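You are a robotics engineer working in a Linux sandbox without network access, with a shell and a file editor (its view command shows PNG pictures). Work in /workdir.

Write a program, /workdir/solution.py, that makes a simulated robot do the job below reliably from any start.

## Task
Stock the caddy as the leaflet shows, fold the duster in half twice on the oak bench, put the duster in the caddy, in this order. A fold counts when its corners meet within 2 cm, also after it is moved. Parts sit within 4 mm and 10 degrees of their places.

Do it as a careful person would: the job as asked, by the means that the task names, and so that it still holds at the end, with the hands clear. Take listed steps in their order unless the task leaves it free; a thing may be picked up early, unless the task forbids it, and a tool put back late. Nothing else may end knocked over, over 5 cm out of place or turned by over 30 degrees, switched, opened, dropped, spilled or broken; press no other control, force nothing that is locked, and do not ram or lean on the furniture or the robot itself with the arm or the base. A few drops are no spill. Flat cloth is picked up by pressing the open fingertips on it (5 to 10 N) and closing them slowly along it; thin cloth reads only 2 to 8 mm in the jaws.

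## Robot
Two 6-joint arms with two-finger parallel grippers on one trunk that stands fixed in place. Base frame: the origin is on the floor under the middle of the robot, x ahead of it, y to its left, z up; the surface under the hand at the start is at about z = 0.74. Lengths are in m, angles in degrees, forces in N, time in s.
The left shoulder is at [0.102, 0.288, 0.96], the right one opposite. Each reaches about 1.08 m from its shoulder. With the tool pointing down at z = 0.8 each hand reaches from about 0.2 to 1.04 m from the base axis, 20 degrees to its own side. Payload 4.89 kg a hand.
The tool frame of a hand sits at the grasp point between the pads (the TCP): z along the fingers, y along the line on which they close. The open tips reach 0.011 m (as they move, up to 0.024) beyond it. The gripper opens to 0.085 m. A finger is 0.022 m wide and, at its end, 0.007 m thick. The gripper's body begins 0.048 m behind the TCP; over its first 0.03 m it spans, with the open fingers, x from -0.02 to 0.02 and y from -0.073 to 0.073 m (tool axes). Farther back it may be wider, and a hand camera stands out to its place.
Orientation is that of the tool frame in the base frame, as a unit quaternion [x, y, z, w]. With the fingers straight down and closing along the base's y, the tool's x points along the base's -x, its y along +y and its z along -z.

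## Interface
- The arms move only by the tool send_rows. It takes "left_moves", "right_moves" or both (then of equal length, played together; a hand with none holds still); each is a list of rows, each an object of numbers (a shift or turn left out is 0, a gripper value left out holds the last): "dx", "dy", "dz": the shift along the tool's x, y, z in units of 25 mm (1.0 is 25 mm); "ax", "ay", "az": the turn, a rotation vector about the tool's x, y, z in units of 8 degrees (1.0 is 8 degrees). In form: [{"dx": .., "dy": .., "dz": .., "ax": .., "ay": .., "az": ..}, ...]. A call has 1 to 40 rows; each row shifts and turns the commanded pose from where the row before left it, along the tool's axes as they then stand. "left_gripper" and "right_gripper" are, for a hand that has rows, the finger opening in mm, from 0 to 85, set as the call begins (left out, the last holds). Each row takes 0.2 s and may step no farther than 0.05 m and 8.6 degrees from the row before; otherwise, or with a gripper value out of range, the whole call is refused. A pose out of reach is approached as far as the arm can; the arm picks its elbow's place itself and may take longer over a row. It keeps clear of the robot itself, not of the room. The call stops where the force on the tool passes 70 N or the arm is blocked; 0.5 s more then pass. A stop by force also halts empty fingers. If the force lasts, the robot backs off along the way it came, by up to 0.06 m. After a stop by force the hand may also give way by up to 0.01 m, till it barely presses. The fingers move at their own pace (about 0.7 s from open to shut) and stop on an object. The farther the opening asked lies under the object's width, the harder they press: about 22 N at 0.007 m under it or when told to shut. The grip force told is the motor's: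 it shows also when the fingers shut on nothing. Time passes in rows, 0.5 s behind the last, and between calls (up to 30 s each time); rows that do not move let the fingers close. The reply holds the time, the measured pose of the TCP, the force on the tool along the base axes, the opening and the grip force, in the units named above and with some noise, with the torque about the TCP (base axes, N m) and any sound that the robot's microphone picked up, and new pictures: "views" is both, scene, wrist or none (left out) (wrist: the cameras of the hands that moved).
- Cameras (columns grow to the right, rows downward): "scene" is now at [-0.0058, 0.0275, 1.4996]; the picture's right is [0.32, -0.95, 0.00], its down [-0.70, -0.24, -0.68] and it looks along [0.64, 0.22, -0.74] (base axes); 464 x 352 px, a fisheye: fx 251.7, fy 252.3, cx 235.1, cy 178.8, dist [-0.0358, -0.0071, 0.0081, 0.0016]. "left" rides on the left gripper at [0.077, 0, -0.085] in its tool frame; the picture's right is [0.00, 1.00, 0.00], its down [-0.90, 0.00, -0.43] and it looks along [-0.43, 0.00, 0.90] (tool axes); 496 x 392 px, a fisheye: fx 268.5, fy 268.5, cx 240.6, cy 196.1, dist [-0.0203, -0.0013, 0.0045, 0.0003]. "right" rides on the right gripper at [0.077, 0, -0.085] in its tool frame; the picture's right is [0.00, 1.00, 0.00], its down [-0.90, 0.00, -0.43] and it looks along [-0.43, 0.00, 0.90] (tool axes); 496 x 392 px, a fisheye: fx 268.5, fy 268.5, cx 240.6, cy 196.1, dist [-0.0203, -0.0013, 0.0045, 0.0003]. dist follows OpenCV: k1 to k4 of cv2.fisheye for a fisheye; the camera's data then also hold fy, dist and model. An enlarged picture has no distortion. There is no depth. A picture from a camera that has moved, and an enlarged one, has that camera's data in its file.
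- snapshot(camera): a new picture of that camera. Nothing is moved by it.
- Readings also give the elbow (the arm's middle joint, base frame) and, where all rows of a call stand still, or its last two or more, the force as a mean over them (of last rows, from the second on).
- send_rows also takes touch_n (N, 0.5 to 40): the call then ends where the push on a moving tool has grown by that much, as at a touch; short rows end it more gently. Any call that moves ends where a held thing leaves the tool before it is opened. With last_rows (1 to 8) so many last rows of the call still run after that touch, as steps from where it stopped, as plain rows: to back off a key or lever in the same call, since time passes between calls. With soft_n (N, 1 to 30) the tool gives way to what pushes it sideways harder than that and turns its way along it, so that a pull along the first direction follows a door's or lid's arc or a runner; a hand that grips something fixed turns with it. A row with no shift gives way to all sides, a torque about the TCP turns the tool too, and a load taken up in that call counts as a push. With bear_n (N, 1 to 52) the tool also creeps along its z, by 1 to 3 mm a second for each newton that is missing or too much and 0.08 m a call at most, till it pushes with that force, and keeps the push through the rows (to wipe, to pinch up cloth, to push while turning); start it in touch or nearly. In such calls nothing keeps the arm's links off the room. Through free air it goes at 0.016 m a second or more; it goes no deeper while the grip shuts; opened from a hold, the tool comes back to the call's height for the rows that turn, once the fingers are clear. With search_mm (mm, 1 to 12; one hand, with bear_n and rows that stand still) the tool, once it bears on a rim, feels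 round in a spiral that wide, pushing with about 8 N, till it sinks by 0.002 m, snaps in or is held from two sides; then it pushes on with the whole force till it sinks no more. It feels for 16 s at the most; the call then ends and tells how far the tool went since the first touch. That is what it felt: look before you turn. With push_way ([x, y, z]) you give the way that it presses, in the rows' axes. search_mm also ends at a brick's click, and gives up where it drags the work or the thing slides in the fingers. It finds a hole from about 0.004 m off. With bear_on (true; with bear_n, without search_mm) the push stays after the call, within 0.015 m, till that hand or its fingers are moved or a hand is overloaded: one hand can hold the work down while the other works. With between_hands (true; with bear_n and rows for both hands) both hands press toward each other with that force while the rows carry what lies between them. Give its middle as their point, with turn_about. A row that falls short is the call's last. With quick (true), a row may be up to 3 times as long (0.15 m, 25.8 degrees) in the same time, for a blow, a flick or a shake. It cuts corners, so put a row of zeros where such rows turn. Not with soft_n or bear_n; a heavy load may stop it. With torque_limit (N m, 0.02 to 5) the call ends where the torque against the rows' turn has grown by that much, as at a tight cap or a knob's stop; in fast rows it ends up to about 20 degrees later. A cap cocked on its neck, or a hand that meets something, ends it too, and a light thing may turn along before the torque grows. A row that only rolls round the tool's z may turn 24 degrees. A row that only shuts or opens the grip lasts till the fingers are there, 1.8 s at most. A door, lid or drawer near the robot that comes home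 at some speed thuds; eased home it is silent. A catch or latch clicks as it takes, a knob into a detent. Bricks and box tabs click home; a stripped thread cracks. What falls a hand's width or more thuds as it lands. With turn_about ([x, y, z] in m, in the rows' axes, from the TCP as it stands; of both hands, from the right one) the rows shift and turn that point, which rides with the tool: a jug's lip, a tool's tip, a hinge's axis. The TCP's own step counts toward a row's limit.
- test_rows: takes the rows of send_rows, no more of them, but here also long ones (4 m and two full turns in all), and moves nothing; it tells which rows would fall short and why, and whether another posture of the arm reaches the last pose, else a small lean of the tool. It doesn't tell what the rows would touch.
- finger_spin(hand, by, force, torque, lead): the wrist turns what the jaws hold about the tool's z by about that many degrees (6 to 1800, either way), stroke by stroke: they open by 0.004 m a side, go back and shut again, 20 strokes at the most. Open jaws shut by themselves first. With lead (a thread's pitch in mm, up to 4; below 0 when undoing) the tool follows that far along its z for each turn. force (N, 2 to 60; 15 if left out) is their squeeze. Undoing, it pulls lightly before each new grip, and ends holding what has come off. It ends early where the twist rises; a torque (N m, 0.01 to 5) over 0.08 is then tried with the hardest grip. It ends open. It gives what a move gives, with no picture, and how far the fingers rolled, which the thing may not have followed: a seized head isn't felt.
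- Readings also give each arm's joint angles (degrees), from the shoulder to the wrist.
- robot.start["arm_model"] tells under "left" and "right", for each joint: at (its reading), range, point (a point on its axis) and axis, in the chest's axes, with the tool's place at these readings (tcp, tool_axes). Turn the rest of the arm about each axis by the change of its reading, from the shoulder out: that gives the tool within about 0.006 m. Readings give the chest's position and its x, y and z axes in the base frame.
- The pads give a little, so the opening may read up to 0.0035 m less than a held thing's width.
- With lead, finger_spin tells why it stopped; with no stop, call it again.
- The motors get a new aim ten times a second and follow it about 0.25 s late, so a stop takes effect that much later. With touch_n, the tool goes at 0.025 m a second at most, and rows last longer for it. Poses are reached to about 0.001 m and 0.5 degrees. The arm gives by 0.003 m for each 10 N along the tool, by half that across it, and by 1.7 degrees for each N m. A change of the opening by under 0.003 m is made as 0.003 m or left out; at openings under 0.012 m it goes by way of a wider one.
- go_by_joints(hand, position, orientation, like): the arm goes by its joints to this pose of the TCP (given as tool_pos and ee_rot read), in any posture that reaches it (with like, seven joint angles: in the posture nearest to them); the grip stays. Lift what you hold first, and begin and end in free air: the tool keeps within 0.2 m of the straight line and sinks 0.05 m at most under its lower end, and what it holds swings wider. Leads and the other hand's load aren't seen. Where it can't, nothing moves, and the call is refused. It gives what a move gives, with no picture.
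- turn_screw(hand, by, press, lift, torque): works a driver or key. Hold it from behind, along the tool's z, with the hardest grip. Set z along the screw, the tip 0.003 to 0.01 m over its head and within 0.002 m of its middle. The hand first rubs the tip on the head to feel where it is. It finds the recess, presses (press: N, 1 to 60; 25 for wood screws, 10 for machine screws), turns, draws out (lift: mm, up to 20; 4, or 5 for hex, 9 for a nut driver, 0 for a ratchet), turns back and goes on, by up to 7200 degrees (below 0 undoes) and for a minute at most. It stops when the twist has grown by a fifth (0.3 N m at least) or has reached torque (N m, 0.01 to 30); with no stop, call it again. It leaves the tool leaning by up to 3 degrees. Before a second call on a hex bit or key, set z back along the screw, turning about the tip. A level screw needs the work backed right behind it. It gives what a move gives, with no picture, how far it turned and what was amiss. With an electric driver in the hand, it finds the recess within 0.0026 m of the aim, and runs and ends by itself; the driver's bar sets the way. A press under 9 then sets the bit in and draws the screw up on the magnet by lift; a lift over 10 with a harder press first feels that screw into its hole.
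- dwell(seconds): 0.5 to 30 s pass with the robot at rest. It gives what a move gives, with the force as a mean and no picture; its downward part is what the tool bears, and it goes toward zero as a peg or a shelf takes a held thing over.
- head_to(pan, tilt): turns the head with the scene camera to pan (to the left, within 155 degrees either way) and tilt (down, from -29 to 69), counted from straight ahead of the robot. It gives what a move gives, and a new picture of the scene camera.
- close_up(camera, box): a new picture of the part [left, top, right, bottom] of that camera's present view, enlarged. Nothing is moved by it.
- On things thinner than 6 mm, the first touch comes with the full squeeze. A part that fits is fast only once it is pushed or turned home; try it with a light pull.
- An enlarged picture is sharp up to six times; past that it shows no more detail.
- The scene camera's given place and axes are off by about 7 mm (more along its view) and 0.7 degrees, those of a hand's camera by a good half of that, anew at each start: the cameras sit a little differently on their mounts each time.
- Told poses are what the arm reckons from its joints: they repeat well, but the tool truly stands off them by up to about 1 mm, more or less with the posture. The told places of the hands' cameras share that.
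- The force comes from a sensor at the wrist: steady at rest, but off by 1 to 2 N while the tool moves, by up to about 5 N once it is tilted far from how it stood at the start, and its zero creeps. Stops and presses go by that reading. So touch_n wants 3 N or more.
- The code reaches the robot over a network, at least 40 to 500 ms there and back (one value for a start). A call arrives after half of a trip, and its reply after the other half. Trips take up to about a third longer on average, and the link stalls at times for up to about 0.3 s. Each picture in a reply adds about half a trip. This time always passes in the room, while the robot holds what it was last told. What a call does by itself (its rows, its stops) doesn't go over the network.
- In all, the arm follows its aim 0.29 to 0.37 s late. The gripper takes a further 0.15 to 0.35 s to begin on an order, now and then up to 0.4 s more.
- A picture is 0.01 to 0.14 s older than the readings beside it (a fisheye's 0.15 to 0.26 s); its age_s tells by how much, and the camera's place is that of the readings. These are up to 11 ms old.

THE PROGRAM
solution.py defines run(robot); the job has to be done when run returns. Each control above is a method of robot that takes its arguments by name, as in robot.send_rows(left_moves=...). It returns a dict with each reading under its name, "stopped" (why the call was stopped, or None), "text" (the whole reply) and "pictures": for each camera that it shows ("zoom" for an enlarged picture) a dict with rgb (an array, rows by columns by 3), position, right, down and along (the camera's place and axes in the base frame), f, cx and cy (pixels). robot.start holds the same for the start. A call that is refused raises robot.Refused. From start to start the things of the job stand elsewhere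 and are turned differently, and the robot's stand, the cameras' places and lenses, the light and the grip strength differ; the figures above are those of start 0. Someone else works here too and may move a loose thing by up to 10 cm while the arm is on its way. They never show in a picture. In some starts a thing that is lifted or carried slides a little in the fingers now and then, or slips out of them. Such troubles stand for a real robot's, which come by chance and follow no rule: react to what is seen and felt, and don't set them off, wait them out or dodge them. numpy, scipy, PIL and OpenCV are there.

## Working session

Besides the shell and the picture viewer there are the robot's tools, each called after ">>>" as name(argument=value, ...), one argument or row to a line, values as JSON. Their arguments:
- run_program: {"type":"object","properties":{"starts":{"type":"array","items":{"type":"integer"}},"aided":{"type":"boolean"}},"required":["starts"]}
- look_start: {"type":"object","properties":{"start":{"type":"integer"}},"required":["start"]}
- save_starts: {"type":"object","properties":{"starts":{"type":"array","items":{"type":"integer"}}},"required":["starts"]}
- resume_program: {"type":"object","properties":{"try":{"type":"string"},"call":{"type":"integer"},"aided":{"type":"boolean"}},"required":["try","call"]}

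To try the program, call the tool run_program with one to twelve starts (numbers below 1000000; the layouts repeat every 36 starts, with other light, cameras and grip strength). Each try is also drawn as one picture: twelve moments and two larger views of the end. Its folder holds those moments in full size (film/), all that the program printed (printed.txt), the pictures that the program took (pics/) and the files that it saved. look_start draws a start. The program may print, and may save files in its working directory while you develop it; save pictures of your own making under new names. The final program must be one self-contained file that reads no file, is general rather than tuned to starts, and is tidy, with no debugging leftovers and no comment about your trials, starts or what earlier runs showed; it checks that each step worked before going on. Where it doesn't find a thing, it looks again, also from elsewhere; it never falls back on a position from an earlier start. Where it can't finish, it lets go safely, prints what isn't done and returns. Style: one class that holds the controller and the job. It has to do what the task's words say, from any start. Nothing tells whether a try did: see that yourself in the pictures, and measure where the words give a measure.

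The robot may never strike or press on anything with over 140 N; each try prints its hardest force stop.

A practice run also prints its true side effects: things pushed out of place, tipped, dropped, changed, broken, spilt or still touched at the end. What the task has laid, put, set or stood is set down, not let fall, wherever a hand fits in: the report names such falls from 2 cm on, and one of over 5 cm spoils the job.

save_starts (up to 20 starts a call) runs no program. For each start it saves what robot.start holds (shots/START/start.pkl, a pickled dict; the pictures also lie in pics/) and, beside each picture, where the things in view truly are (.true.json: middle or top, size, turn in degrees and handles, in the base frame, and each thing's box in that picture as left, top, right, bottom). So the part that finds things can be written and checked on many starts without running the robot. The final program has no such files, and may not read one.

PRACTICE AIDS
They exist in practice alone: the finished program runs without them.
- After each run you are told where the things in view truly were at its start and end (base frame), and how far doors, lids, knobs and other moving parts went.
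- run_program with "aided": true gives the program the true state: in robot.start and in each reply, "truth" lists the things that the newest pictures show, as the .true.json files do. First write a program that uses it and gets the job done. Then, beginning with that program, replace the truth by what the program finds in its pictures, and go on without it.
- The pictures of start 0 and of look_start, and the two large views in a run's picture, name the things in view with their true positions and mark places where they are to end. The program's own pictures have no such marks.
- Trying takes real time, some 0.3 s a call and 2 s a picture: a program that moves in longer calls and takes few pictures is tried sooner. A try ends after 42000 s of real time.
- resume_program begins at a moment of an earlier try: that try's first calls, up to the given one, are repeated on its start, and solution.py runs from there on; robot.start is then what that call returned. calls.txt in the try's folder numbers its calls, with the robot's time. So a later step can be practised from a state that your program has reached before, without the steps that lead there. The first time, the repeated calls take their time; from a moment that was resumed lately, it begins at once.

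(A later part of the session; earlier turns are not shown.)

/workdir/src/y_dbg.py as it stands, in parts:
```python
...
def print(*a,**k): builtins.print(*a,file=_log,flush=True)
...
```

```bash
cd /workdir && cat > dev/brief.py <<'E'
import sys,re
for f in sys.argv[1:]:
    print('=====',f); n=0
    for l in open(f'runs/{f}/log.txt'):
        l=l.rstrip()
        if l.startswith('CAL') or l.startswith('SEARCH') : continue
        if l.startswith('   truth') and not any(k in l for k in('caddy','board','leaflet')): continue
        if l.startswith('seated'): print(l.split()[-1],end=' '); continue
        if l.startswith('SCAN'): continue
        if l.startswith('  LOC'):
            m=re.search(r'ERR \[(.*?)\]',l)
            if m and max(abs(float(x)) for x in m.group(1).split(','))<2.6: continue
        l=re.sub(r'np.float64|array|real \d+ ','',l); l=re.sub(r' +',' ',l)
        if l.startswith('RELEASE') or l.startswith('INSERT'): continue
        print(l[:150]); n+=1
        if n>int(__import__('os').environ.get('N',40)): break
E
N=32 python dev/brief.py 025_start114 025_start116 025_start117 025_start121
```

```text
===== 025_start114
CADDY [ 0.599 -0.323 0. ] [0.598, -0.325, 0.755] t 7 c 3 w 1
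MAP edge-caddy -0.1895 work [0.5789 0.0092 0.74 ] board [0.6014 0.3115] [0.598, 0.315, 0.744] t 52 c 24 w 11
 LOC air puffer c [784.8, 339.9, 759.7] tilt 80 hd -1 q [0.77 0.78] tot 2391 ERR [2.8, -0.1, -1.3] truetilt 80 0.7s
PICK brush ('left', 0, (-0.0006), 0.0236, ([ 0.579, 0.358, 0.796, -24.958, -0.112, 0.025])) t 77 c 37 w 16
 LOC brush c [529.0, 80.9, 774.2] tilt 0 hd 0 q [0.78 0.61] tot 1614 ERR [1.0, 0.9, -2.8] truetilt 0 0.5s
PICK brush ('right', 0, (0.0), 0.0239, ([ 0.53 , 0.082, 0.787, 35.166, 0.075, 0.144])) t 110 c 52 w 19
TOUCH -0.0031 [-0.3, -0.6, 1.9] 48.0
CADDY [ 0.5974 -0.3265 0. ] [0.598, -0.325, 0.755] t 128 c 61 w 21
0.64 -1.0 -0.49 -0.44  LOC air puffer c [784.7, 340.8, 761.4] tilt 80 hd -2 q [0.92 0.92] tot 4032 ERR [2.7, 0.8, 0.4] truetilt 80 0.7s
PICK air puffer ('left', 80, (0.0076), 0.0353, ([ 0.779, 0.341, 0.768, -1.719, -0.002, -0.115])) t 149 c 71 w 24
PICK air puffer ('right', 40, (0.0109), 0.035, ([ 0.532, 0.074, 0.769, -109.336, -13.099, -37.969])) t 187 c 86 w 27
PICK air puffer ('right', 0, (0.0012), 0.0357, ([ 0.532, 0.081, 0.791, 34.913, -0.178, 0.184])) t 218 c 100 w 30
TOUCH -0.0001 [-1.1, -0.4, 7.9] -61.0
CADDY [ 0.5964 -0.3255 0. ] [0.598, -0.325, 0.755] t 238 c 109 w 32
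0.65 0.75 -0.51 -0.39 PICK cleaner bottle ('left', 0, (0.0004), 0.0274, ([ 0.586, 0.277, 0.8 , -3.322, 0.34 , -0.124])) t 257 c 119 w 35
PICK cleaner bottle ('right', 0, (-0.0001), 0.0281, ([ 0.53 , 0.08 , 0.79 , 34.551, 0.034, -0.109])) t 288 c 134 w 38
TOUCH 0.0133 [0.8, 0.0, -1.4] -66.0
 truth: caddy [0.6, -0.321, 0.755] tilt 0 yaw -91.0 c 140
CADDY [ 0.5994 -0.3225 0. ] [0.6, -0.321, 0.755] t 326 c 144 w 40
0.64 0.76 0.22 -0.51 PICK cleaner bottle ('right', 0, (0.0001), 0.0281, ([ 0.703, -0.354, 0.804, -66.014, -0.158, -0.034])) t 344 c 153 w 43
TOUCH 0.0005 [1.2, -0.4, -0.4] -66.0
CADDY [ 0.5584 -0.3215 0. ] [0.601, -0.321, 0.755] t 364 c 162 w 45
-0.25 -0.7 -0.22 0.06  LOC brush c [708.8, -274.2, 779.4] tilt 90 hd 100 q [0.74 0.33] tot 1895 ERR [3.8, -27.2, -11.6] truetilt 0 0.5s
PICK brush None t 383 c 172 w 48
 LOC brush c [708.4, -276.1, 784.4] tilt 90 hd 96 q [0.69 0.41] tot 2141 ERR [2.4, -28.1, -6.6] truetilt 0 0.7s
 truth: caddy [0.608, -0.319, 0.755] tilt 0 yaw -94.0 c 181
PICK brush None t 405 c 183 w 51
 LOC brush c [715.6, -278.9, 782.4] tilt 90 hd 93 q [0.71 0.44] tot 2127 ERR [0.6, -27.9, -8.6] truetilt 0 0.6s
 truth: caddy [0.612, -0.321, 0.755] tilt 0 yaw -95.0 c 192
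PICK brush None t 427 c 194 w 54
 LOC brush c [720.0, -282.9, 783.3] tilt 90 hd 90 q [0.7 0.47] tot 2195 ERR [-1.0, -28.9, -7.7] truetilt 0 0.5s
 truth: caddy [0.615, -0.322, 0.755] tilt 0 yaw -96.0 c 203
PICK brush None t 449 c 205 w 57
===== 025_start116
CADDY [ 0.543 -0.177 0. ] [0.548, -0.175, 0.755] t 6 c 3 w 1
MAP edge-caddy -0.1885 work [0.5277 0.1598 0.74 ] board [0.5496 0.4719] [0.548, 0.465, 0.744] t 52 c 24 w 11
PICK brush ('left', 0, (0.0004), 0.0239, ([ 0.529, 0.538, 0.797, 26.238, 0.138, -0.086])) t 79 c 37 w 16
 LOC brush c [479.3, 231.1, 773.8] tilt 0 hd 0 q [0.81 0.73] tot 1797 ERR [0.3, 1.1, -3.2] truetilt 0 0.6s
PICK brush ('right', 0, (-0.0007), 0.0236, ([ 0.479, 0.231, 0.786, 45.39 , 0.317, 0.133])) t 111 c 52 w 19
STOP c 54 stopped in row 6 (right hand): the held thing left the tool; the commanded pose is now the measured one
SHORT c 54 {'right': [-0.124, 0.172, -0.003]}
CADDY [ 0.5472 -0.1762 0. ] [0.548, -0.175, 0.755] t 120 c 58 w 21
-0.18 -1.0 -0.47 -0.45  LOC brush c [579.6, -42.9, 778.7] tilt 90 hd 9 q [ 0.42 -0.02] tot 336 ERR [108.6, -268.9, 26.7] truetilt 90 0.5s
TEST right hand would fall short: row 8 (row 8: joint 3 at its end (1 is at the shoulder); short by 0.031 m and 0.0 degrees; another po
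TEST left hand would fall short: row 7 (row 7: the arm would meet the robot's body; short by 0.045 m and 0.0 degrees; another posture o
PICK brush ('right', -90, (0.0159), 0.0239, ([ 0.471, 0.228, 0.768, -58.822, -0.356, 0.069])) t 161 c 79 w 28
PICK brush ('right', 40, (0.0229), 0.0207, ([ 0.48 , 0.211, 0.767, -114.058, -20.46 , -45.844])) t 201 c 95 w 31
 LOC brush c [481.5, 230.8, 773.4] tilt 0 hd 0 q [0.81 0.74] tot 1795 ERR [0.5, 0.8, -3.6] truetilt 0 0.6s
PICK brush ('right', 0, (-0.0), 0.0236, ([ 0.483, 0.231, 0.786, 45.284, 0. , 0. ])) t 242 c 111 w 34
TOUCH -0.0034 [0.8, 0.1, -0.4] 47.0
CADDY [ 0.5462 -0.1772 0. ] [0.547, -0.176, 0.755] t 261 c 120 w 36
0.65 -1.0 -0.47 -0.42 PICK air puffer ('left', 40, (0.0104), 0.0352, ([ 0.573, 0.335, 0.769, -78.424, 8.119, -39.087])) t 283 c 130 w 39
TEST left hand would fall short: row 6, 7 (row 6: the arm would meet the robot's body; short by 0.029 m and 0.0 degrees; another postur
TEST left hand would fall short: row 6, 7 (row 6: the arm would meet the robot's body; short by 0.049 m and 0.0 degrees; another postur
STOP c 134 stopped in row 10 (left hand): the held thing left the tool; the commanded pose is now the measured one
SHORT c 134 {'left': [0.074, 0.077, 0.102]}
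 LOC air puffer c [702.8, 317.8, 770.8] tilt 79 hd -166 q [0. 0.] tot 0 ERR [286.8, -22.2, 9.8] truetilt 80 0.2s
TEST right hand would fall short: row 6, 7, 8, 9 (row 6: joint 3 at its end (1 is at the shoulder); short by 0.095 m and 5.0 degrees; a
PICK air puffer ('left', 40, (0.0115), 0.0352, ([ 0.418, 0.342, 0.769, 33.165, 33.477, 22.055])) t 324 c 154 w 46
TEST left hand would fall short: row 5, 6 (row 5: the arm would meet the robot's body; short by 0.029 m and 0.0 degrees; another postur
TEST left hand would fall short: row 6, 7 (row 6: the arm would meet the robot's body; short by 0.05 m and 0.0 degrees; another posture
PICK air puffer ('right', 0, (0.0002), 0.0359, ([ 0.482, 0.231, 0.79 , 45.028, -0.511, 0.036])) t 358 c 171 w 49
TOUCH 0.0002 [0.4, -0.3, 0.5] 58.0
CADDY [ 0.5452 -0.1782 0. ] [0.546, -0.176, 0.755] t 378 c 180 w 51
0.66 0.72 -0.48 -0.4 PICK cleaner bottle ('left', 90, (0.014), 0.0276, ([ 0.676, 0.345, 0.768, -85.542, 0.175, -0.318])) t 401 c 190 w 54
PICK cleaner bottle ('right', 40, (0.0202), 0.0279, ([ 0.476, 0.214, 0.766, -114.233, -20.888, -45.484])) t 436 c 205 w 57
PICK cleaner bottle ('right', 0, (0.0009), 0.0279, ([ 0.48 , 0.229, 0.792, 45.028, -0.194, 0.168])) t 476 c 221 w 60
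===== 025_start117
CADDY [ 0.543 -0.319 0. ] [0.548, -0.325, 0.755] t 6 c 3 w 1
MAP edge-caddy -0.1895 work [0.5262 0.0095 0.74 ] board [0.5447 0.315 ] [0.548, 0.315, 0.744] t 54 c 24 w 11
 LOC brush c [657.1, 197.6, 750.0] tilt 90 hd -91 q [0.55 0.49] tot 1490 ERR [-1.9, 2.6, -2.0] truetilt 90 0.4s
PICK brush ('right', 90, (0.0159), 0.0235, ([ 0.658, 0.194, 0.768, -89.028, -0.162, -0.001])) t 88 c 38 w 16
PICK brush ('right', 40, (0.0231), 0.0216, ([ 0.47 , -0.098, 0.766, -115.319, -21.281, -45.12 ])) t 122 c 52 w 19
 LOC brush c [478.4, -80.0, 774.3] tilt 0 hd 0 q [0.8 0.64] tot 1676 ERR [0.4, 1.0, -2.7] truetilt 0 0.6s
PICK brush ('right', 0, (-0.0001), 0.0235, ([ 0.479, -0.08 , 0.787, 26.934, -0.027, 0.111])) t 154 c 66 w 22
STOP c 68 stopped in row 9 (right hand): the held thing left the tool; the commanded pose is now the measured one
SHORT c 68 {'right': [0.001, 0.0, 0.0]}
CADDY [ 0.5467 -0.3261 0. ] [0.548, -0.325, 0.755] t 163 c 72 w 24
-0.21 -1.0 -0.49 -0.41  LOC brush c [649.2, -275.4, 772.2] tilt 71 hd 92 q [0.49 0.25] tot 1447 ERR [98.2, -54.4, -3.8] truetilt 90 0.8s
PICK brush None t 188 c 83 w 27
 LOC brush c [651.1, -278.6, 763.7] tilt 73 hd 94 q [0.47 0.23] tot 1111 ERR [100.1, -57.6, -12.3] truetilt 90 0.7s
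PICK brush None t 209 c 93 w 30
 LOC brush c [651.1, -278.5, 763.8] tilt 72 hd 94 q [0.48 0.23] tot 1152 ERR [100.1, -57.5, -12.2] truetilt 90 0.7s
 truth: caddy [0.555, -0.32, 0.755] tilt 0 yaw -93.0 c 101
PICK brush None t 233 c 103 w 32
 LOC brush c [600.6, -224.4, 761.4] tilt 90 hd -2 q [0.39 0.38] tot 1639 ERR [39.6, -5.4, -14.6] truetilt 90 0.8s
PICK brush ('right', 90, (0.0162), 0.0235, ([ 0.603, -0.225, 0.778, -2.406, -0.224, 0.234])) t 252 c 112 w 35
PICK brush ('right', 40, (0.0234), 0.0216, ([ 0.505, -0.026, 0.767, 61.732, 23.529, 44.109])) t 286 c 126 w 38
PICK brush ('right', 0, (0.0002), 0.024, ([ 0.478, -0.08 , 0.787, 27.183, 0.165, -0.196])) t 315 c 140 w 41
CADDY [ 0.5557 -0.3211 -3. ] [0.555, -0.32, 0.755] t 323 c 145 w 43
TOUCH -0.0024 [-0.7, -0.3, 3.3] 49.0
CADDY [ 0.5547 -0.3221 -3. ] [0.555, -0.321, 0.755] t 342 c 154 w 45
0.69 -1.0 -0.48 -0.42 PICK air puffer ('left', 0, (0.001), 0.0353, ([ 0.653, 0.306, 0.8 , 0.917, -0.115, -0.001])) t 364 c 164 w 48
PICK air puffer ('right', 0, (0.0004), 0.0336, ([ 0.479, -0.081, 0.791, 27.072, -0.254, -0.415])) t 399 c 179 w 51
TOUCH 0.0011 [0.3, 0.4, 1.1] 59.0
CADDY [ 0.5537 -0.3211 -3. ] [0.555, -0.321, 0.755] t 419 c 188 w 53
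0.69 0.76 -0.5 -0.39 PICK cleaner bottle ('right', 40, (0.0204), 0.0276, ([ 0.559, 0.18 , 0.767, -87.14 , 2.667, -49.874])) t 447 c 199 w 56
STOP c 201 stopped in row 5 (right hand): the held thing left the tool; the commanded pose is now the measured one
SHORT c 201 {'right': [0.092, 0.266, 0.052]}
PICK cleaner bottle ('right', 40, (0.02), 0.0281, ([ 0.559, 0.181, 0.767, -84.718, 4.654, -50.049])) t 478 c 212 w 58
PICK cleaner bottle ('right', 0, (0.0001), 0.0276, ([ 0.478, -0.08 , 0.792, 26.934, 0.196, 0.165])) t 509 c 226 w 61
===== 025_start121
CADDY [ 0.549 -0.379 0. ] [0.548, -0.375, 0.755] t 6 c 3 w 1
MAP edge-caddy -0.1905 work [ 0.5257 -0.0367 0.74 ] board [0.5172 0.2663] [0.548, 0.265, 0.744] t 50 c 24 w 11
 LOC brush c [537.0, 246.7, 785.3] tilt 0 hd 0 q [0.7 0.57] tot 1618 ERR [0.0, 2.7, -0.7] truetilt 0 0.5s
 LOC cleaner bottle c [430.0, 315.0, 788.2] tilt 0 hd 0 q [0.15 0.6 ] tot 1426 ERR [-0.0, 2.0, 3.2] truetilt 0 0.3s
 LOC swab tube c [386.6, 249.9, 749.6] tilt 90 hd 177 q [0.53 0.81] tot 2840 ERR [-0.4, 2.9, 0.6] truetilt 89 0.2s
PICK brush ('right', 0, (-0.001), 0.0236, ([ 0.537, 0.244, 0.796, 42.198, -0.041, 0.107])) t 80 c 38 w 16
TOUCH 0.0004 [0.6, 0.1, 1.2] 0.0
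CADDY [ 0.5472 -0.3737 0. ] [0.548, -0.374, 0.755] t 97 c 47 w 18
0.66 -1.0 -0.5 -0.48 PICK air puffer ('right', 40, (0.0125), 0.0348, ([ 0.498, 0.116, 0.77 , -84.998, 3.477, -39.821])) t 118 c 56 w 21
PICK air puffer ('right', 0, (-0.0005), 0.0356, ([ 0.478, 0.064, 0.79 , 36.979, 0. , 0. ])) t 148 c 70 w 24
TOUCH 0.0007 [0.2, -0.3, 0.8] -50.0
CADDY [ 0.5462 -0.3747 0. ] [0.548, -0.374, 0.755] t 166 c 79 w 26
0.64 0.76 -0.48 -0.42 PICK cleaner bottle ('right', 0, (0.0), 0.0281, ([ 0.43 , 0.314, 0.8 , 50.927, -0.103, -0.049])) t 190 c 90 w 29
TOUCH 0.0016 [0.4, 0.2, 1.0] -70.0
CADDY [ 0.5452 -0.3757 0. ] [0.548, -0.374, 0.755] t 210 c 99 w 31
0.67 0.77 0.37 -0.41 TEST right hand would fall short: row 7, 8, 9, 10, 11 (row 7: the arm would meet the other arm; short by 0.051 m and 12.0 degrees; anot
TEST left hand would fall short: row 5, 6, 7, 8, 9, 10, 11 (row 5: the arm would meet the robot's body; short by 0.01 m and 6.0 degrees
PICK swab tube ('right', -90, (0.0176), 0.0176, ([ 0.38 , 0.248, 0.767, -2.75 , 0.12 , 0.226])) t 234 c 112 w 34
PICK swab tube ('right', 40, (0.027), 0.0184, ([ 0.469, 0.046, 0.766, -114.97 , -21.251, -45.264])) t 263 c 126 w 37
PICK swab tube ('right', 0, (0.0002), 0.018, ([ 0.48 , 0.067, 0.79 , 37.087, -0.036, 0.109])) t 293 c 140 w 40
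TOUCH -0.0007 [-1.1, 0.9, 8.2] -60.0
CADDY [ 0.5042 -0.3747 0. ] [0.548, -0.374, 0.755] t 312 c 149 w 42
-0.07 -0.67 -0.19 0.06  LOC brush c [652.5, -324.0, 780.6] tilt 90 hd 100 q [0.75 0.34] tot 1954 ERR [3.5, -27.0, -10.4] truetilt 0 0.7s
PICK brush None t 333 c 160 w 45
 LOC brush c [652.7, -327.1, 785.5] tilt 90 hd 95 q [0.71 0.43] tot 2205 ERR [1.7, -28.1, -5.5] truetilt 0 1.2s
PICK brush None t 355 c 171 w 48
 LOC brush c [653.3, -327.8, 785.3] tilt 90 hd 95 q [0.72 0.44] tot 2250 ERR [1.3, -28.8, -5.7] truetilt 0 0.7s
PICK brush None t 376 c 181 w 50
 LOC brush c [654.1, -328.5, 786.4] tilt 90 hd 95 q [0.7 0.44] tot 2226 ERR [2.1, -28.5, -4.6] truetilt 0 0.6s
PICK brush ('right', -90, (0.0153), 0.0228, ([ 0.654, -0.327, 0.802, -85.218, 0.233, 0.253])) t 395 c 189 w 52
STOP c 191 stopped in row 9 (right hand): the held thing left the tool; the commanded pose is now the measured one
SHORT c 191 {'right': [0.143, -0.328, 0.123]}
PICK brush ('right', 0, (-0.0003), 0.0236, ([ 0.654, -0.3 , 0.801, 59.333, 0. , 0. ])) t 416 c 201 w 55
```

```bash
cd /workdir && grep -c "left the tool" runs/025_start*/log.txt; for s in 116 117 122 123 124 135 142 143; do echo "== $s"; grep -B3 -A4 "left the tool" runs/025_start$s/log.txt | cut -c1-140 | grep -v "^TEST\|LOC\|SCAN"; done
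```

```text
runs/025_start111/log.txt:0
runs/025_start114/log.txt:0
runs/025_start116/log.txt:2
runs/025_start117/log.txt:2
runs/025_start121/log.txt:1
runs/025_start122/log.txt:1
runs/025_start123/log.txt:0
runs/025_start124/log.txt:2
runs/025_start135/log.txt:0
runs/025_start140/log.txt:1
runs/025_start142/log.txt:1
runs/025_start143/log.txt:0
== 116
PICK brush ('right', 0, np.float64(-0.0007), 0.0236, array([ 0.479,  0.231,  0.786, 45.39 ,  0.317,  0.133])) t 111 real 101 c 52 w 19
   truth: stubby brush [0.478, 0.23, 0.904] tilt 0 yaw 12.0 c 53
   truth: stubby brush [0.471, 0.225, 0.753] tilt 90 yaw 32.0 c 54
STOP c 54 stopped in row 6 (right hand): the held thing left the tool; the commanded pose is now the measured one
SHORT c 54 {'right': [-0.124, 0.172, -0.003]}
INSERT brush True t 116 real 106 c 56 w 20
CADDY [ 0.5472 -0.1762  0.    ] [0.548, -0.175, 0.755] t 120 real 110 c 58 w 21
seated brush -0.18
--
   truth: air puffer [0.397, 0.321, 0.772] tilt 63 yaw 83.0 c 134
STOP c 134 stopped in row 10 (left hand): the held thing left the tool; the commanded pose is now the measured one
SHORT c 134 {'left': [0.074, 0.077, 0.102]}
   truth: air puffer [0.416, 0.34, 0.761] tilt 80 yaw 96.0 c 135
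== 117
PICK brush ('right', 0, np.float64(-0.0001), 0.0235, array([ 0.479, -0.08 ,  0.787, 26.934, -0.027,  0.111])) t 154 real 140 c 66 w 22
   truth: stubby brush [0.478, -0.081, 0.903] tilt 0 yaw -96.0 c 67
   truth: stubby brush [0.551, -0.221, 0.776] tilt 90 yaw -92.0 c 68
STOP c 68 stopped in row 9 (right hand): the held thing left the tool; the commanded pose is now the measured one
SHORT c 68 {'right': [0.001, 0.0, 0.0]}
INSERT brush True t 160 real 146 c 70 w 23
CADDY [ 0.5467 -0.3261  0.    ] [0.548, -0.325, 0.755] t 163 real 150 c 72 w 24
seated brush -0.21
--
PICK cleaner bottle ('right', 40, np.float64(0.0204), 0.0276, array([  0.559,   0.18 ,   0.767, -87.14 ,   2.667, -49.874])) t 447 real 423 
STOP c 201 stopped in row 5 (right hand): the held thing left the tool; the commanded pose is now the measured one
SHORT c 201 {'right': [0.092, 0.266, 0.052]}
PICK cleaner bottle ('right', 40, np.float64(0.02), 0.0281, array([  0.559,   0.181,   0.767, -84.718,   4.654, -50.049])) t 478 real 452 c 
== 122
PICK swab tube ('left', 0, np.float64(-0.0003), 0.018, array([ 0.556,  0.347,  0.799,  4.128, -0.102, -0.348])) t 374 real 300 c 153 w 43
   truth: swab tube [0.512, 0.299, 0.749] tilt 89 yaw -56.0 c 155
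STOP c 155 stopped in row 7 (left hand): the held thing left the tool; the commanded pose is now the measured one
SHORT c 155 {'left': [-0.02, 0.268, 0.1]}
PICK swab tube ('right', 40, np.float64(0.0281), 0.0187, array([  0.49 ,   0.282,   0.768, 213.314, -41.668, -27.402])) t 406 real 325 c 166
== 123
== 124
PICK cleaner bottle ('right', 0, np.float64(-0.0003), 0.0276, array([ 0.53 , -0.089,  0.79 , 22.845, -0.112, -0.023])) t 301 real 255 c 135 
   truth: cleaner bottle [0.565, -0.143, 0.772] tilt 99 yaw -145.0 c 136
STOP c 136 stopped in row 3 (right hand): the held thing left the tool; the commanded pose is now the measured one
SHORT c 136 {'right': [0.001, -0.001, 0.0]}
   truth: cleaner bottle [0.556, -0.13, 0.754] tilt 90 yaw -145.0 c 137
INSERT cleaner bottle True t 306 real 259 c 138 w 39
CADDY [ 0.5989 -0.3265  0.    ] [0.598, -0.325, 0.755] t 309 real 263 c 140 w 40
--
PICK cleaner bottle ('right', 90, np.float64(0.0134), 0.0276, array([  0.56 ,  -0.134,   0.767, -54.514,   0.102,  -0.052])) t 357 real 302 
   truth: cleaner bottle [0.556, -0.141, 0.754] tilt 90 yaw -144.0 c 165
STOP c 165 stopped in row 6 (right hand): the held thing left the tool; the commanded pose is now the measured one
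SHORT c 165 {'right': [0.03, -0.045, 0.12]}
PICK cleaner bottle ('right', 90, np.float64(0.0135), 0.0276, array([  0.559,  -0.146,   0.768, -53.899,   0.152,  -0.206])) t 380 real 321 
== 135
== 142
PICK air puffer ('right', 40, np.float64(0.0099), 0.0345, array([  0.471,   0.326,   0.769, 216.831, -31.951, -23.947])) t 148 real 140 c 72
   truth: air puffer [0.625, 0.139, 0.762] tilt 82 yaw -24.0 c 74
STOP c 74 stopped in row 29 (right hand): the held thing left the tool; the commanded pose is now the measured one
SHORT c 74 {'right': [-0.018, 0.047, 0.102]}
   truth: air puffer [0.635, 0.137, 0.761] tilt 80 yaw -20.0 c 75
== 143
```

```bash
cd /workdir && N=26 python dev/brief.py 025_start122 025_start123 025_start124 025_start135 025_start142 025_start143 | cut -c1-130
```

```text
===== 025_start122
CADDY [ 0.651 -0.223 0. ] [0.648, -0.225, 0.755] t 7 c 3 w 1
MAP edge-caddy -0.1895 work [0.6273 0.1119 0.74 ] board [0.6508 0.4139] [0.648, 0.415, 0.744] t 60 c 24 w 11
PICK brush ('left', 0, (-0.0002), 0.0241, ([ 0.528, 0.395, 0.796, -36.363, -0.073, 0.145])) t 90 c 37 w 16
 LOC brush c [579.8, 12.2, 774.2] tilt 0 hd 0 q [0.77 0.65] tot 1652 ERR [0.8, 0.2, -2.8] truetilt 0 0.6s
PICK brush ('right', 0, (0.0003), 0.0241, ([ 0.581, 0.012, 0.787, 28.128, -0.028, -0.361])) t 127 c 52 w 19
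TOUCH -0.0033 [-0.7, -0.4, 2.3] 24.0
CADDY [ 0.6478 -0.2251 0. ] [0.648, -0.225, 0.755] t 146 c 61 w 21
0.78 -1.0 -0.5 -0.47 PICK air puffer ('left', 0, (0.0009), 0.0354, ([0.636, 0.39 , 0.801, 9.175, 0. , 0. ])) t 171 c 71 w 24
PICK air puffer ('right', 0, (0.0001), 0.0357, ([ 0.579, 0.012, 0.79 , 27.906, -0.195, -0.167])) t 209 c 86 w 27
TOUCH 0.0001 [-2.6, -0.6, 7.1] 51.0
CADDY [ 0.6468 -0.2261 0. ] [0.648, -0.225, 0.755] t 230 c 95 w 29
0.77 0.77 -0.49 -0.42 PICK cleaner bottle ('left', 90, (0.0134), 0.0272, ([ 0.821, 0.394, 0.767, -0.573, 0.116, 0.343])) t 254 c 1
PICK cleaner bottle ('right', 40, (0.0197), 0.0275, ([ 0.574, -0.001, 0.767, -115.319, -21.281, -45.12 ])) t 295 c 120 w 35
PICK cleaner bottle ('right', 0, (-0.0001), 0.0275, ([ 0.582, 0.012, 0.791, 28.378, 0.055, 0.25 ])) t 330 c 134 w 38
TOUCH 0.0009 [-0.7, 0.2, 0.9] 61.0
CADDY [ 0.6478 -0.2271 0. ] [0.648, -0.225, 0.755] t 351 c 143 w 40
0.76 0.74 0.3 -0.47 PICK swab tube ('left', 0, (-0.0003), 0.018, ([ 0.556, 0.347, 0.799, 4.128, -0.102, -0.348])) t 374 c 153 w 43
STOP c 155 stopped in row 7 (left hand): the held thing left the tool; the commanded pose is now the measured one
SHORT c 155 {'left': [-0.02, 0.268, 0.1]}
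PICK swab tube ('right', 40, (0.0281), 0.0187, ([ 0.49 , 0.282, 0.768, 213.314, -41.668, -27.402])) t 406 c 166 w 46
PICK swab tube ('right', 0, (-0.0008), 0.0184, ([ 0.581, 0.011, 0.789, 28.017, -0.111, 0.445])) t 441 c 180 w 49
TOUCH -0.0006 [-2.1, -0.3, 5.8] -62.0
CADDY [ 0.6068 -0.2261 0. ] [0.648, -0.225, 0.755] t 462 c 189 w 51
-0.1 -0.66 -0.12 0.06  LOC brush c [752.6, -179.5, 784.6] tilt 90 hd 94 q [0.69 0.49] tot 2219 ERR [2.6, -30.5, -6.4] truetilt 0 0
 truth: caddy [0.651, -0.226, 0.755] tilt 0 yaw -91.0 c 198
PICK brush None t 488 c 200 w 54
 LOC brush c [757.1, -185.3, 788.6] tilt 90 hd 91 q [0.66 0.57] tot 2395 ERR [4.1, -33.3, -2.4] truetilt 0 0.8s
===== 025_start123
CADDY [ 0.595 -0.327 0. ] [0.598, -0.325, 0.755] t 7 c 3 w 1
MAP edge-caddy -0.1885 work [0.579 0.0085 0.74 ] board [0.611 0.3087] [0.611, 0.31, 0.744] t 52 c 24 w 11
PICK brush ('left', 0, (0.0001), 0.0235, ([ 0.726, 0.307, 0.796, -58.154, 0. , 0. ])) t 77 c 37 w 16
 LOC brush c [530.6, 89.4, 773.3] tilt 0 hd 0 q [0.78 0.72] tot 1751 ERR [0.6, 1.4, -3.7] truetilt 0 0.6s
PICK brush ('right', 0, (-0.0001), 0.024, ([ 0.531, 0.09 , 0.786, 35.166, -0.397, 0.115])) t 108 c 52 w 19
TOUCH -0.0043 [0.4, -0.9, 0.7] 3.0
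CADDY [ 0.5985 -0.3259 0. ] [0.598, -0.325, 0.755] t 125 c 61 w 21
0.69 -1.0 -0.49 -0.5 PICK air puffer ('left', 0, (0.0006), 0.0341, ([ 0.72 , 0.376, 0.8 , 8.147, -0.229, -0.016])) t 144 c 71 w 24
PICK air puffer ('right', 0, (0.0012), 0.0352, ([ 0.529, 0.09 , 0.792, 34.913, -0.075, -0.144])) t 176 c 86 w 27
TOUCH 0.0006 [0.4, 0.2, 1.8] -61.0
CADDY [ 0.5975 -0.3269 0. ] [0.598, -0.325, 0.755] t 195 c 95 w 29
0.69 0.72 -0.49 -0.44 TEST right hand would fall short: row 7, 8, 9, 10 (row 7: the arm would meet the other arm; short by 0.019 m
TEST left hand would fall short: row 6, 7, 8, 9, 10 (row 6: the arm would meet the robot's body; short by 0.026 m and 16.0 degrees
PICK cleaner bottle ('right', -90, (0.0133), 0.0273, ([ 0.442, 0.267, 0.767, -0.344, 0.001, 0.344])) t 221 c 108 w 32
PICK cleaner bottle ('right', 40, (0.0196), 0.0275, ([ 0.524, 0.075, 0.767, -115.387, -21.423, -44.884])) t 250 c 122 w 35
PICK cleaner bottle ('right', 0, (0.0005), 0.0273, ([ 0.531, 0.088, 0.792, 35.022, -0.069, 0.218])) t 280 c 136 w 38
TOUCH 0.0154 [0.0, -0.2, -1.6] -66.0
CADDY [ 0.5585 -0.3239 0. ] [0.599, -0.323, 0.755] t 317 c 146 w 40
-0.2 -0.65 -0.11 0.04  LOC brush c [705.9, -275.4, 780.5] tilt 90 hd 99 q [0.75 0.42] tot 2109 ERR [3.9, -26.4, -10.5] truetilt 0 
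 truth: caddy [0.603, -0.322, 0.755] tilt 0 yaw -92.0 c 155
PICK brush None t 339 c 157 w 43
 LOC brush c [708.4, -279.3, 785.2] tilt 90 hd 91 q [0.71 0.56] tot 2445 ERR [0.4, -29.3, -5.8] truetilt 0 0.6s
PICK brush None t 361 c 168 w 46
 LOC brush c [710.8, -282.0, 785.6] tilt 90 hd 92 q [0.71 0.56] tot 2454 ERR [-0.2, -29.0, -5.4] truetilt 0 0.6s
PICK brush None t 383 c 178 w 48
 LOC brush c [712.1, -284.1, 785.4] tilt 90 hd 90 q [0.7 0.58] tot 2477 ERR [0.1, -30.1, -5.6] truetilt 0 0.5s
PICK brush None t 404 c 188 w 50
===== 025_start124
CADDY [ 0.593 -0.327 0. ] [0.598, -0.325, 0.755] t 6 c 3 w 1
MAP edge-caddy -0.1895 work [0.5764 0.011 0.74 ] board [0.5979 0.3135] [0.598, 0.315, 0.744] t 53 c 24 w 11
PICK brush ('left', 0, (-0.0007), 0.0237, ([ 0.658, 0.366, 0.796, 6.995, -0.343, -0.021])) t 80 c 37 w 16
 LOC brush c [528.4, -86.4, 773.8] tilt 0 hd 0 q [0.76 0.56] tot 1539 ERR [1.4, 0.6, -3.2] truetilt 0 0.5s
PICK brush ('right', 0, (0.0005), 0.0241, ([ 0.528, -0.087, 0.787, 23.541, 0. , 0. ])) t 113 c 52 w 19
TOUCH -0.0037 [0.0, 0.4, 1.2] 3.0
CADDY [ 0.5989 -0.3265 0. ] [0.598, -0.325, 0.755] t 129 c 61 w 21
0.59 -1.0 -0.49 -0.47 PICK air puffer ('left', 80, (0.0083), 0.0356, ([0.79 , 0.351, 0.769, 5.044, 0. , 0. ])) t 151 c 71 w 24
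PICK air puffer ('right', 40, (0.0109), 0.0348, ([ 0.527, -0.094, 0.769, -115.601, -17.346, -36.375])) t 190 c 86 w 27
PICK air puffer ('right', 0, (-0.0002), 0.0356, ([ 0.529, -0.089, 0.79 , 22.957, 0.337, 0.068])) t 222 c 100 w 30
TOUCH 0.0141 [-1.4, 0.4, 1.6] -61.0
STOP c 106 stopped in row 3 (right hand): it sank and bears again, or is held from two sides; the commanded pose is now the measur
CADDY [ 0.5979 -0.3255 0. ] [0.598, -0.325, 0.755] t 244 c 110 w 32
0.58 0.73 -0.49 -0.41 PICK cleaner bottle ('right', 40, (0.0198), 0.0272, ([ 0.63 , 0.183, 0.767, -89.732, 0.368, -50.121])) t 271
PICK cleaner bottle ('right', 0, (-0.0003), 0.0276, ([ 0.53 , -0.089, 0.79 , 22.845, -0.112, -0.023])) t 301 c 135 w 38
STOP c 136 stopped in row 3 (right hand): the held thing left the tool; the commanded pose is now the measured one
SHORT c 136 {'right': [0.001, -0.001, 0.0]}
CADDY [ 0.5989 -0.3265 0. ] [0.598, -0.325, 0.755] t 309 c 140 w 40
0.58 0.73 -0.5 -0.45  LOC cleaner bottle c [822.8, -217.7, 783.4] tilt 90 hd 78 q [-0.02 0.94] tot 461 ERR [266.8, -87.7, 29.4] tr
 LOC cleaner bottle c [900.6, 163.9, 750.0] tilt 90 hd -8 q [0.09 0.97] tot 593 ERR [344.6, 293.9, -4.0] truetilt 90 0.3s
SHORT c 152 {'left': [-0.002, 0.009, 0.0]}
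PICK cleaner bottle ('right', 90, (0.0134), 0.0276, ([ 0.56 , -0.134, 0.767, -54.514, 0.102, -0.052])) t 357 c 163 w 49
STOP c 165 stopped in row 6 (right hand): the held thing left the tool; the commanded pose is now the measured one
SHORT c 165 {'right': [0.03, -0.045, 0.12]}
PICK cleaner bottle ('right', 90, (0.0135), 0.0276, ([ 0.559, -0.146, 0.768, -53.899, 0.152, -0.206])) t 380 c 175 w 52
PICK cleaner bottle ('right', 40, (0.0198), 0.0276, ([ 0.518, -0.077, 0.766, 110.13 , -16.838, 46.983])) t 415 c 189 w 55
PICK cleaner bottle ('right', 0, (0.0), 0.0272, ([ 0.53 , -0.089, 0.791, 23.317, 0.023, -0.112])) t 445 c 203 w 58
===== 025_start135
CADDY [ 0.649 -0.279 0. ] [0.648, -0.275, 0.755] t 6 c 3 w 1
MAP edge-caddy -0.1895 work [0.6266 0.0597 0.74 ] board [0.6744 0.3625] [0.673, 0.364, 0.744] t 52 c 24 w 11
 LOC brush c [503.4, 295.6, 737.3] tilt 90 hd -172 q [0.59 0.48] tot 2861 ERR [-0.6, 2.6, -14.7] truetilt 90 0.4s
TEST right hand would fall short: row 9, 10 (row 9: the arm would meet the other arm; short by 0.08 m and 0.0 degrees; another pos
TEST left hand would fall short: row 8, 9 (row 8: the arm would meet the robot's body; short by 0.06 m and 0.0 degrees; another po
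PICK brush ('right', -90, (0.0154), 0.024, ([0.503, 0.292, 0.767, 6.538, 0.222, 0.128])) t 82 c 40 w 16
PICK brush ('right', 40, (0.0228), 0.0211, ([ 0.574, -0.069, 0.767, -113.496, -19.807, -45.944])) t 112 c 54 w 19
 LOC brush c [579.6, -50.2, 774.0] tilt 0 hd 0 q [0.77 0.67] tot 1675 ERR [1.6, -0.2, -3.0] truetilt 0 0.5s
PICK brush ('right', 0, (-0.0004), 0.024, ([ 0.581, -0.05 , 0.786, 22.845, 0. , 0. ])) t 141 c 68 w 22
TOUCH -0.0037 [-0.2, 0.7, 2.8] 6.0
CADDY [ 0.6471 -0.2781 0. ] [0.647, -0.276, 0.755] t 157 c 77 w 24
0.62 -1.0 -0.48 -0.4 PICK air puffer ('left', 0, (0.0011), 0.036, ([ 0.661, 0.432, 0.8 , 57.797, 0.01 , -0.256])) t 178 c 87 w 27
PICK air puffer ('right', 0, (0.0004), 0.0352, ([ 0.58 , -0.05 , 0.791, 22.957, 0.135, -0.089])) t 212 c 102 w 30
TOUCH 0.0003 [-2.3, 0.2, 9.6] 62.0
CADDY [ 0.6481 -0.2771 0. ] [0.647, -0.276, 0.755] t 230 c 111 w 32
0.63 0.7 -0.48 -0.47 PICK cleaner bottle ('left', 0, (-0.0005), 0.028, ([ 0.552, 0.422, 0.799, 11.82 , 0.193, 0.365])) t 250 c 121
PICK cleaner bottle ('right', 0, (-0.0005), 0.0275, ([ 0.579, -0.05 , 0.791, 23.653, -0.201, -0.159])) t 282 c 136 w 38
TOUCH 0.0017 [-0.4, 0.4, 1.5] -63.0
CADDY [ 0.6471 -0.2781 0. ] [0.647, -0.276, 0.755] t 300 c 145 w 40
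0.6 0.67 0.44 -0.39 PICK swab tube ('left', 0, (-0.0001), 0.0179, ([ 0.65 , 0.377, 0.798, 7.91 , -0.229, -0.016])) t 320 c 155 w 4
PICK swab tube ('right', 0, (-0.0002), 0.0184, ([ 0.577, -0.05 , 0.79 , 23.653, 0.047, -0.224])) t 352 c 170 w 46
TOUCH 0.0006 [-0.6, 1.2, 9.2] -67.0
CADDY [ 0.6061 -0.2791 0. ] [0.648, -0.276, 0.755] t 371 c 179 w 48
-0.09 -0.7 -0.14 0.05  LOC brush c [754.0, -230.3, 786.2] tilt 90 hd 97 q [0.67 0.41] tot 2027 ERR [5.0, -30.3, -4.8] truetilt 0 0
 truth: caddy [0.652, -0.276, 0.755] tilt 0 yaw -91.0 c 188
PICK brush ('right', -90, (0.0282), 0.0237, ([ 0.753, -0.228, 0.814, -82.62 , 0.42 , -0.217])) t 389 c 188 w 51
 LOC brush c [596.6, -186.4, 759.1] tilt 120 hd 51 q [0.39 0. ] tot 205 ERR [-158.4, 15.6, -31.9] truetilt 0 0.4s
===== 025_start142
CADDY [ 0.643 -0.371 0. ] [0.648, -0.375, 0.755] t 6 c 3 w 1
SHORT c 23 {'left': [-0.011, 0.0, 0.001]}
MAP edge-caddy -0.1885 work [ 0.6267 -0.0375 0.74 ] board [0.6462 0.266 ] [0.648, 0.265, 0.744] t 51 c 24 w 11
 LOC cleaner bottle c [746.7, 296.1, 787.8] tilt 0 hd 0 q [0.58 0.58] tot 1451 ERR [-1.3, 0.1, 2.8] truetilt 0 0.8s
PICK brush ('left', 0, (0.0), 0.0235, ([0.665, 0.318, 0.797, 1.833, 0. , 0. ])) t 75 c 37 w 16
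 LOC brush c [579.6, 53.9, 773.7] tilt 0 hd 0 q [0.78 0.67] tot 1688 ERR [0.6, 0.9, -3.3] truetilt 0 0.5s
PICK brush ('right', 0, (-0.0), 0.024, ([ 0.58 , 0.054, 0.786, 29.796, 0.222, 0.059])) t 105 c 52 w 19
TOUCH -0.0041 [0.5, 0.3, 3.0] -2.0
CADDY [ 0.6462 -0.376 0. ] [0.648, -0.375, 0.755] t 121 c 61 w 21
0.63 -1.0 -0.5 -0.4 PICK air puffer ('right', 40, (0.0099), 0.0345, ([ 0.471, 0.326, 0.769, 216.831, -31.951, -23.947])) t 148 c 7
STOP c 74 stopped in row 29 (right hand): the held thing left the tool; the commanded pose is now the measured one
SHORT c 74 {'right': [-0.018, 0.047, 0.102]}
TEST right hand would fall short: row 5, 6, 7, 8 (row 5: joint 3 at its end (1 is at the shoulder); short by 0.018 m and 14.0 degr
PICK air puffer ('left', 40, (0.0112), 0.0348, ([ 0.635, 0.139, 0.769, 76.767, 9.14 , 39.318])) t 180 c 86 w 27
PICK air puffer ('right', 0, (0.0006), 0.034, ([ 0.579, 0.053, 0.791, 30.269, -0.242, -0.422])) t 214 c 101 w 30
TOUCH 0.0189 [0.5, 0.0, 1.7] -51.0
STOP c 107 stopped in row 3 (right hand): it sank and bears again, or is held from two sides; the commanded pose is now the measur
CADDY [ 0.6452 -0.377 0. ] [0.647, -0.375, 0.755] t 236 c 111 w 32
0.6 0.69 -0.47 -0.38 PICK cleaner bottle ('left', 0, (0.0003), 0.0275, ([ 0.748, 0.296, 0.8 , 2.406, -0.002, 0.115])) t 255 c 121 
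PICK cleaner bottle ('right', 0, (0.0), 0.028, ([ 0.578, 0.054, 0.791, 29.796, -0.052, -0.251])) t 286 c 136 w 38
TOUCH 0.001 [0.3, 0.7, 1.5] -71.0
CADDY [ 0.6042 -0.376 0. ] [0.647, -0.374, 0.755] t 305 c 145 w 40
-0.13 -0.68 -0.16 0.06 PICK brush ('right', 0, (-0.0006), 0.0235, ([ 0.748, -0.298, 0.803, 57.998, 0.1 , 0.056])) t 322 c 154 w 43
CADDY [ 0.6452 -0.375 0. ] [0.647, -0.374, 0.755] t 330 c 159 w 45
TOUCH 0.0004 [0.3, 0.2, 2.0] 58.0
CADDY [ 0.6042 -0.376 0. ] [0.647, -0.374, 0.755] t 348 c 168 w 47
-0.08 -0.69 -0.21 0.08 PICK brush ('right', 0, (-0.0003), 0.0235, ([ 0.749, -0.298, 0.803, 58.154, -0.256, -0.011])) t 365 c 177 w
===== 025_start143
CADDY [ 0.549 -0.279 0. ] [0.548, -0.275, 0.755] t 6 c 3 w 1
MAP edge-caddy -0.1885 work [0.5283 0.061 0.74 ] board [0.5378 0.366 ] [0.541, 0.365, 0.744] t 50 c 24 w 11
 LOC air puffer c [518.5, 221.3, 757.7] tilt 80 hd -78 q [0.74 0.84] tot 4041 ERR [0.5, 0.3, -3.3] truetilt 80 0.4s
PICK brush ('left', 0, (0.0002), 0.024, ([ 0.581, 0.375, 0.797, 37.305, 0.109, 0.037])) t 76 c 37 w 16
 LOC brush c [480.1, -76.3, 773.1] tilt 0 hd 0 q [0.78 0.66] tot 1667 ERR [1.1, 1.7, -3.9] truetilt 0 0.8s
PICK brush ('right', 0, (0.0007), 0.0236, ([ 0.48 , -0.076, 0.786, 26.96 , -0.361, 0.031])) t 109 c 52 w 19
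TOUCH -0.0027 [-0.2, 0.1, 0.4] 9.0
CADDY [ 0.5458 -0.2757 0. ] [0.547, -0.275, 0.755] t 125 c 61 w 21
0.71 -1.0 -0.51 -0.36 PICK air puffer ('right', 40, (0.0114), 0.0348, ([ 0.519, 0.22 , 0.77 , -77.987, 8.361, -39.135])) t 151 c 7
PICK air puffer ('right', 0, (0.0005), 0.0352, ([ 0.481, 0.152, 0.79 , 42.305, -0.362, -0.017])) t 181 c 86 w 27
TOUCH -0.0001 [0.2, 0.1, 0.9] 64.0
CADDY [ 0.5468 -0.2767 0. ] [0.547, -0.275, 0.755] t 200 c 95 w 29
0.67 0.7 -0.49 -0.41 PICK cleaner bottle ('left', 0, (-0.0009), 0.0276, ([ 0.547, 0.324, 0.8 , 0.688, 0.459, -0.112])) t 219 c 105
PICK cleaner bottle ('right', 0, (-0.0004), 0.0276, ([ 0.479, 0.152, 0.791, 41.943, 0.403, -0.091])) t 250 c 120 w 35
TOUCH 0.0007 [-0.5, -0.4, 1.5] -61.0
CADDY [ 0.5458 -0.2757 0. ] [0.547, -0.275, 0.755] t 269 c 129 w 37
0.68 0.72 0.45 -0.4 PICK swab tube ('left', 0, (-0.0002), 0.0184, ([ 0.424, 0.413, 0.798, 11.136, -0.081, -0.353])) t 288 c 139 w 
PICK swab tube ('right', 0, (-0.0007), 0.0184, ([ 0.478, 0.152, 0.789, 41.943, -0.214, -0.082])) t 319 c 154 w 43
TOUCH -0.0006 [0.1, -0.4, 0.4] -65.0
CADDY [ 0.5048 -0.2767 0. ] [0.548, -0.275, 0.755] t 338 c 163 w 45
-0.17 -0.72 -0.13 0.08  LOC brush c [653.7, -225.6, 782.3] tilt 90 hd 103 q [0.71 0.34] tot 1892 ERR [4.7, -27.6, -8.7] truetilt 0
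PICK brush None t 357 c 173 w 48
 LOC brush c [653.0, -227.6, 785.1] tilt 90 hd 97 q [0.7 0.49] tot 2307 ERR [4.0, -29.6, -5.9] truetilt 0 0.6s
 truth: caddy [0.551, -0.276, 0.755] tilt 0 yaw -91.0 c 182
PICK brush None t 379 c 184 w 51
 LOC brush c [655.4, -229.1, 785.2] tilt 90 hd 94 q [0.69 0.52] tot 2327 ERR [1.4, -28.1, -5.8] truetilt 0 0.6s
PICK brush None t 400 c 194 w 53
```

```bash
cd /workdir && for s in 114 123 124 142; do echo "== $s"; grep -B3 -A9 "TOUCH 0.01" runs/025_start$s/log.txt | cut -c1-250 | head -14; done; cat > dev/first.py <<'E'
import sys,re,glob
for f in sorted(glob.glob(f'runs/{sys.argv[1]}_*/log.txt')):
    seen=set(); L=open(f).read().split('\n')
    for i,l in enumerate(L):
        if l.startswith('PICK') and 'None' not in l: seen.add(l.split()[1])
        m=re.match(r'   truth: (.*?) \[',l)
        if m:
            k={'stubby brush':'brush'}.get(m.group(1),m.group(1).split()[0])
            if k not in seen: seen.add(k); print(f[5:17],l,'| prev:',L[i-1][:40])
E
python dev/first.py 025
```

```text
== 114
   truth: cleaner bottle [0.733, -0.354, 0.907] tilt 4 yaw -160.0 c 136
   truth: cleaner bottle [0.7, -0.354, 0.826] tilt 0 yaw 134.0 c 138
   truth: cleaner bottle [0.701, -0.355, 0.803] tilt 0 yaw 134.0 c 139
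TOUCH 0.0133 [0.8, 0.0, -1.4] -66.0
   truth: stubby brush [0.704, -0.247, 0.791] tilt 0 yaw -45.0 c 140
   truth: cleaner bottle [0.702, -0.354, 0.79] tilt 0 yaw 133.0 c 140
   truth: caddy [0.6, -0.321, 0.755] tilt 0 yaw -91.0 c 140
SEARCH ow a turn about the tool's z of: [110.0, -230.0] the right tool went since the first touch: [0.0008, 0.0, -0.0001] chest position: [-0.0001, 0.0002, 0.96] chest axes: [[1.0, 0.0, 0.0002], [0.0, 1.0, -0.0001], [-0.0002, 0.0001, 1.0]] head pan, 
RELEASE right [  0.702   -0.3548   0.8041 -66.8401   0.0631   0.0956] [-1.8, -0.9, 6.1] 0.0281 t 319 real 271 c 140 w 39
INSERT cleaner bottle True t 323 real 274 c 142 w 39
CADDY [ 0.5994 -0.3225  0.    ] [0.6, -0.321, 0.755] t 326 real 277 c 144 w 40
seated brush 0.64
seated air puffer 0.76
== 123
   truth: cleaner bottle [0.734, -0.358, 0.903] tilt 4 yaw 56.0 c 138
   truth: cleaner bottle [0.701, -0.355, 0.824] tilt 0 yaw -10.0 c 140
   truth: cleaner bottle [0.701, -0.355, 0.804] tilt 0 yaw -10.0 c 141
TOUCH 0.0154 [0.0, -0.2, -1.6] -66.0
   truth: stubby brush [0.702, -0.249, 0.791] tilt 0 yaw 67.0 c 142
   truth: cleaner bottle [0.7, -0.354, 0.79] tilt 0 yaw -11.0 c 142
SEARCH ts allow a turn about the tool's z of: [110.0, -230.0] the right tool went since the first touch: [-0.0005, 0.0002, 0.0] chest position: [-0.0001, -0.0, 0.9601] chest axes: [[1.0, 0.0, 0.0002], [0.0, 1.0, 0.0], [-0.0002, 0.0, 1.0]] head pan, t
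RELEASE right [  0.6999  -0.3536   0.8061 -66.9032  -0.2238   0.2852] [0.8, -2.3, 7.0] 0.0273 t 310 real 284 c 142 w 39
INSERT cleaner bottle True t 314 real 287 c 144 w 39
CADDY [ 0.5585 -0.3239  0.    ] [0.599, -0.323, 0.755] t 317 real 291 c 146 w 40
seated brush -0.2
seated air puffer -0.65
seated cleaner bottle -0.11
== 124
   truth: air puffer [0.734, -0.302, 0.913] tilt 4 yaw -18.0 c 102
   truth: air puffer [0.7, -0.3, 0.835] tilt 0 yaw -79.0 c 104
   truth: air puffer [0.701, -0.3, 0.813] tilt 1 yaw -79.0 c 105
TOUCH 0.0141 [-1.4, 0.4, 1.6] -61.0
   truth: air puffer [0.702, -0.301, 0.8] tilt 0 yaw -79.0 c 106
STOP c 106 stopped in row 3 (right hand): it sank and bears again, or is held from two sides; the commanded pose is now the measured one
SEARCH 34] chest position: [0.0, 0.0001, 0.9599] chest axes: [[1.0, 0.0, 0.0], [0.0, 1.0, 0.0], [0.0, 0.0, 1.0]] head pan, tilt: [-4.2, 47.4] stopped in row 3 (right hand): it sank and bears again, or is held from two sides; the commanded pose is now
RELEASE right [  0.7021  -0.3006   0.8045 -61.024    0.0581   0.0987] [-0.5, -0.2, 1.0] 0.0356 t 237 real 199 c 106 w 31
INSERT air puffer True t 240 real 202 c 108 w 31
CADDY [ 0.5979 -0.3255  0.    ] [0.598, -0.325, 0.755] t 244 real 205 c 110 w 32
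seated brush 0.58
seated air puffer 0.73
seated cleaner bottle -0.49
--
== 142
   truth: air puffer [0.78, -0.35, 0.908] tilt 9 yaw -180.0 c 103
   truth: air puffer [0.749, -0.348, 0.833] tilt 9 yaw 129.0 c 105
   truth: air puffer [0.75, -0.348, 0.815] tilt 9 yaw 129.0 c 106
TOUCH 0.0189 [0.5, 0.0, 1.7] -51.0
   truth: air puffer [0.752, -0.349, 0.801] tilt 9 yaw 129.0 c 107
STOP c 107 stopped in row 3 (right hand): it sank and bears again, or is held from two sides; the commanded pose is now the measured one
SEARCH  chest position: [0.0001, -0.0001, 0.9597] chest axes: [[1.0, 0.0, 0.0], [0.0, 1.0, 0.0], [0.0, 0.0, 1.0]] head pan, tilt: [1.7, 49.6] stopped in row 3 (right hand): it sank and bears again, or is held from two sides; the commanded pose is now
RELEASE right [  0.7531  -0.3517   0.8093 -51.3358   0.2643  -0.5086] [0.8, 0.5, 2.1] 0.0335 t 230 real 216 c 107 w 31
   truth: air puffer [0.748, -0.351, 0.8] tilt 0 yaw 130.0 c 108
INSERT air puffer True t 233 real 218 c 109 w 31
CADDY [ 0.6452 -0.377   0.    ] [0.647, -0.375, 0.755] t 236 real 221 c 111 w 32
seated brush 0.6
seated air puffer 0.69
--
025_start111    truth: caddy [0.606, -0.227, 0.755] tilt 0 yaw -92.0 c 241 | prev:    truth: air puffer [0.711, -0.21, 0.80
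025_start114    truth: caddy [0.6, -0.321, 0.755] tilt 0 yaw -91.0 c 140 | prev:    truth: cleaner bottle [0.702, -0.354,
025_start117    truth: caddy [0.555, -0.32, 0.755] tilt 0 yaw -93.0 c 101 | prev:    truth: stubby brush [0.561, -0.219, 0
025_start117    truth: duster [0.587, 0.026, 0.758] tilt None yaw None c 125 | prev:    truth: stubby brush [0.488, -0.04, 0.
025_start122    truth: caddy [0.651, -0.226, 0.755] tilt 0 yaw -91.0 c 198 | prev:    truth: swab tube [0.752, -0.306, 0.78
025_start123    truth: caddy [0.603, -0.322, 0.755] tilt 0 yaw -92.0 c 155 | prev:    truth: cleaner bottle [0.703, -0.356,
025_start135    truth: caddy [0.652, -0.276, 0.755] tilt 0 yaw -91.0 c 188 | prev:    truth: swab tube [0.753, -0.355, 0.78
025_start140    truth: leaflet [0.902, 0.141, 0.873] tilt 0 yaw -94.0 c 51 | prev: SCAN left [0.8939 0.4249] 0.075 t 95 rea
025_start140    truth: caddy [0.609, -0.174, 0.755] tilt 0 yaw -90.0 c 66 | prev:   LOC brush c [701.1, -179.7, 769.4] til
025_start142    truth: caddy [0.645, -0.371, 0.755] tilt 0 yaw -91.0 c 211 | prev:    truth: stubby brush [0.75, -0.297, 0.
025_start143    truth: caddy [0.551, -0.276, 0.755] tilt 0 yaw -91.0 c 182 | prev:    truth: cleaner bottle [0.653, -0.306,
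```

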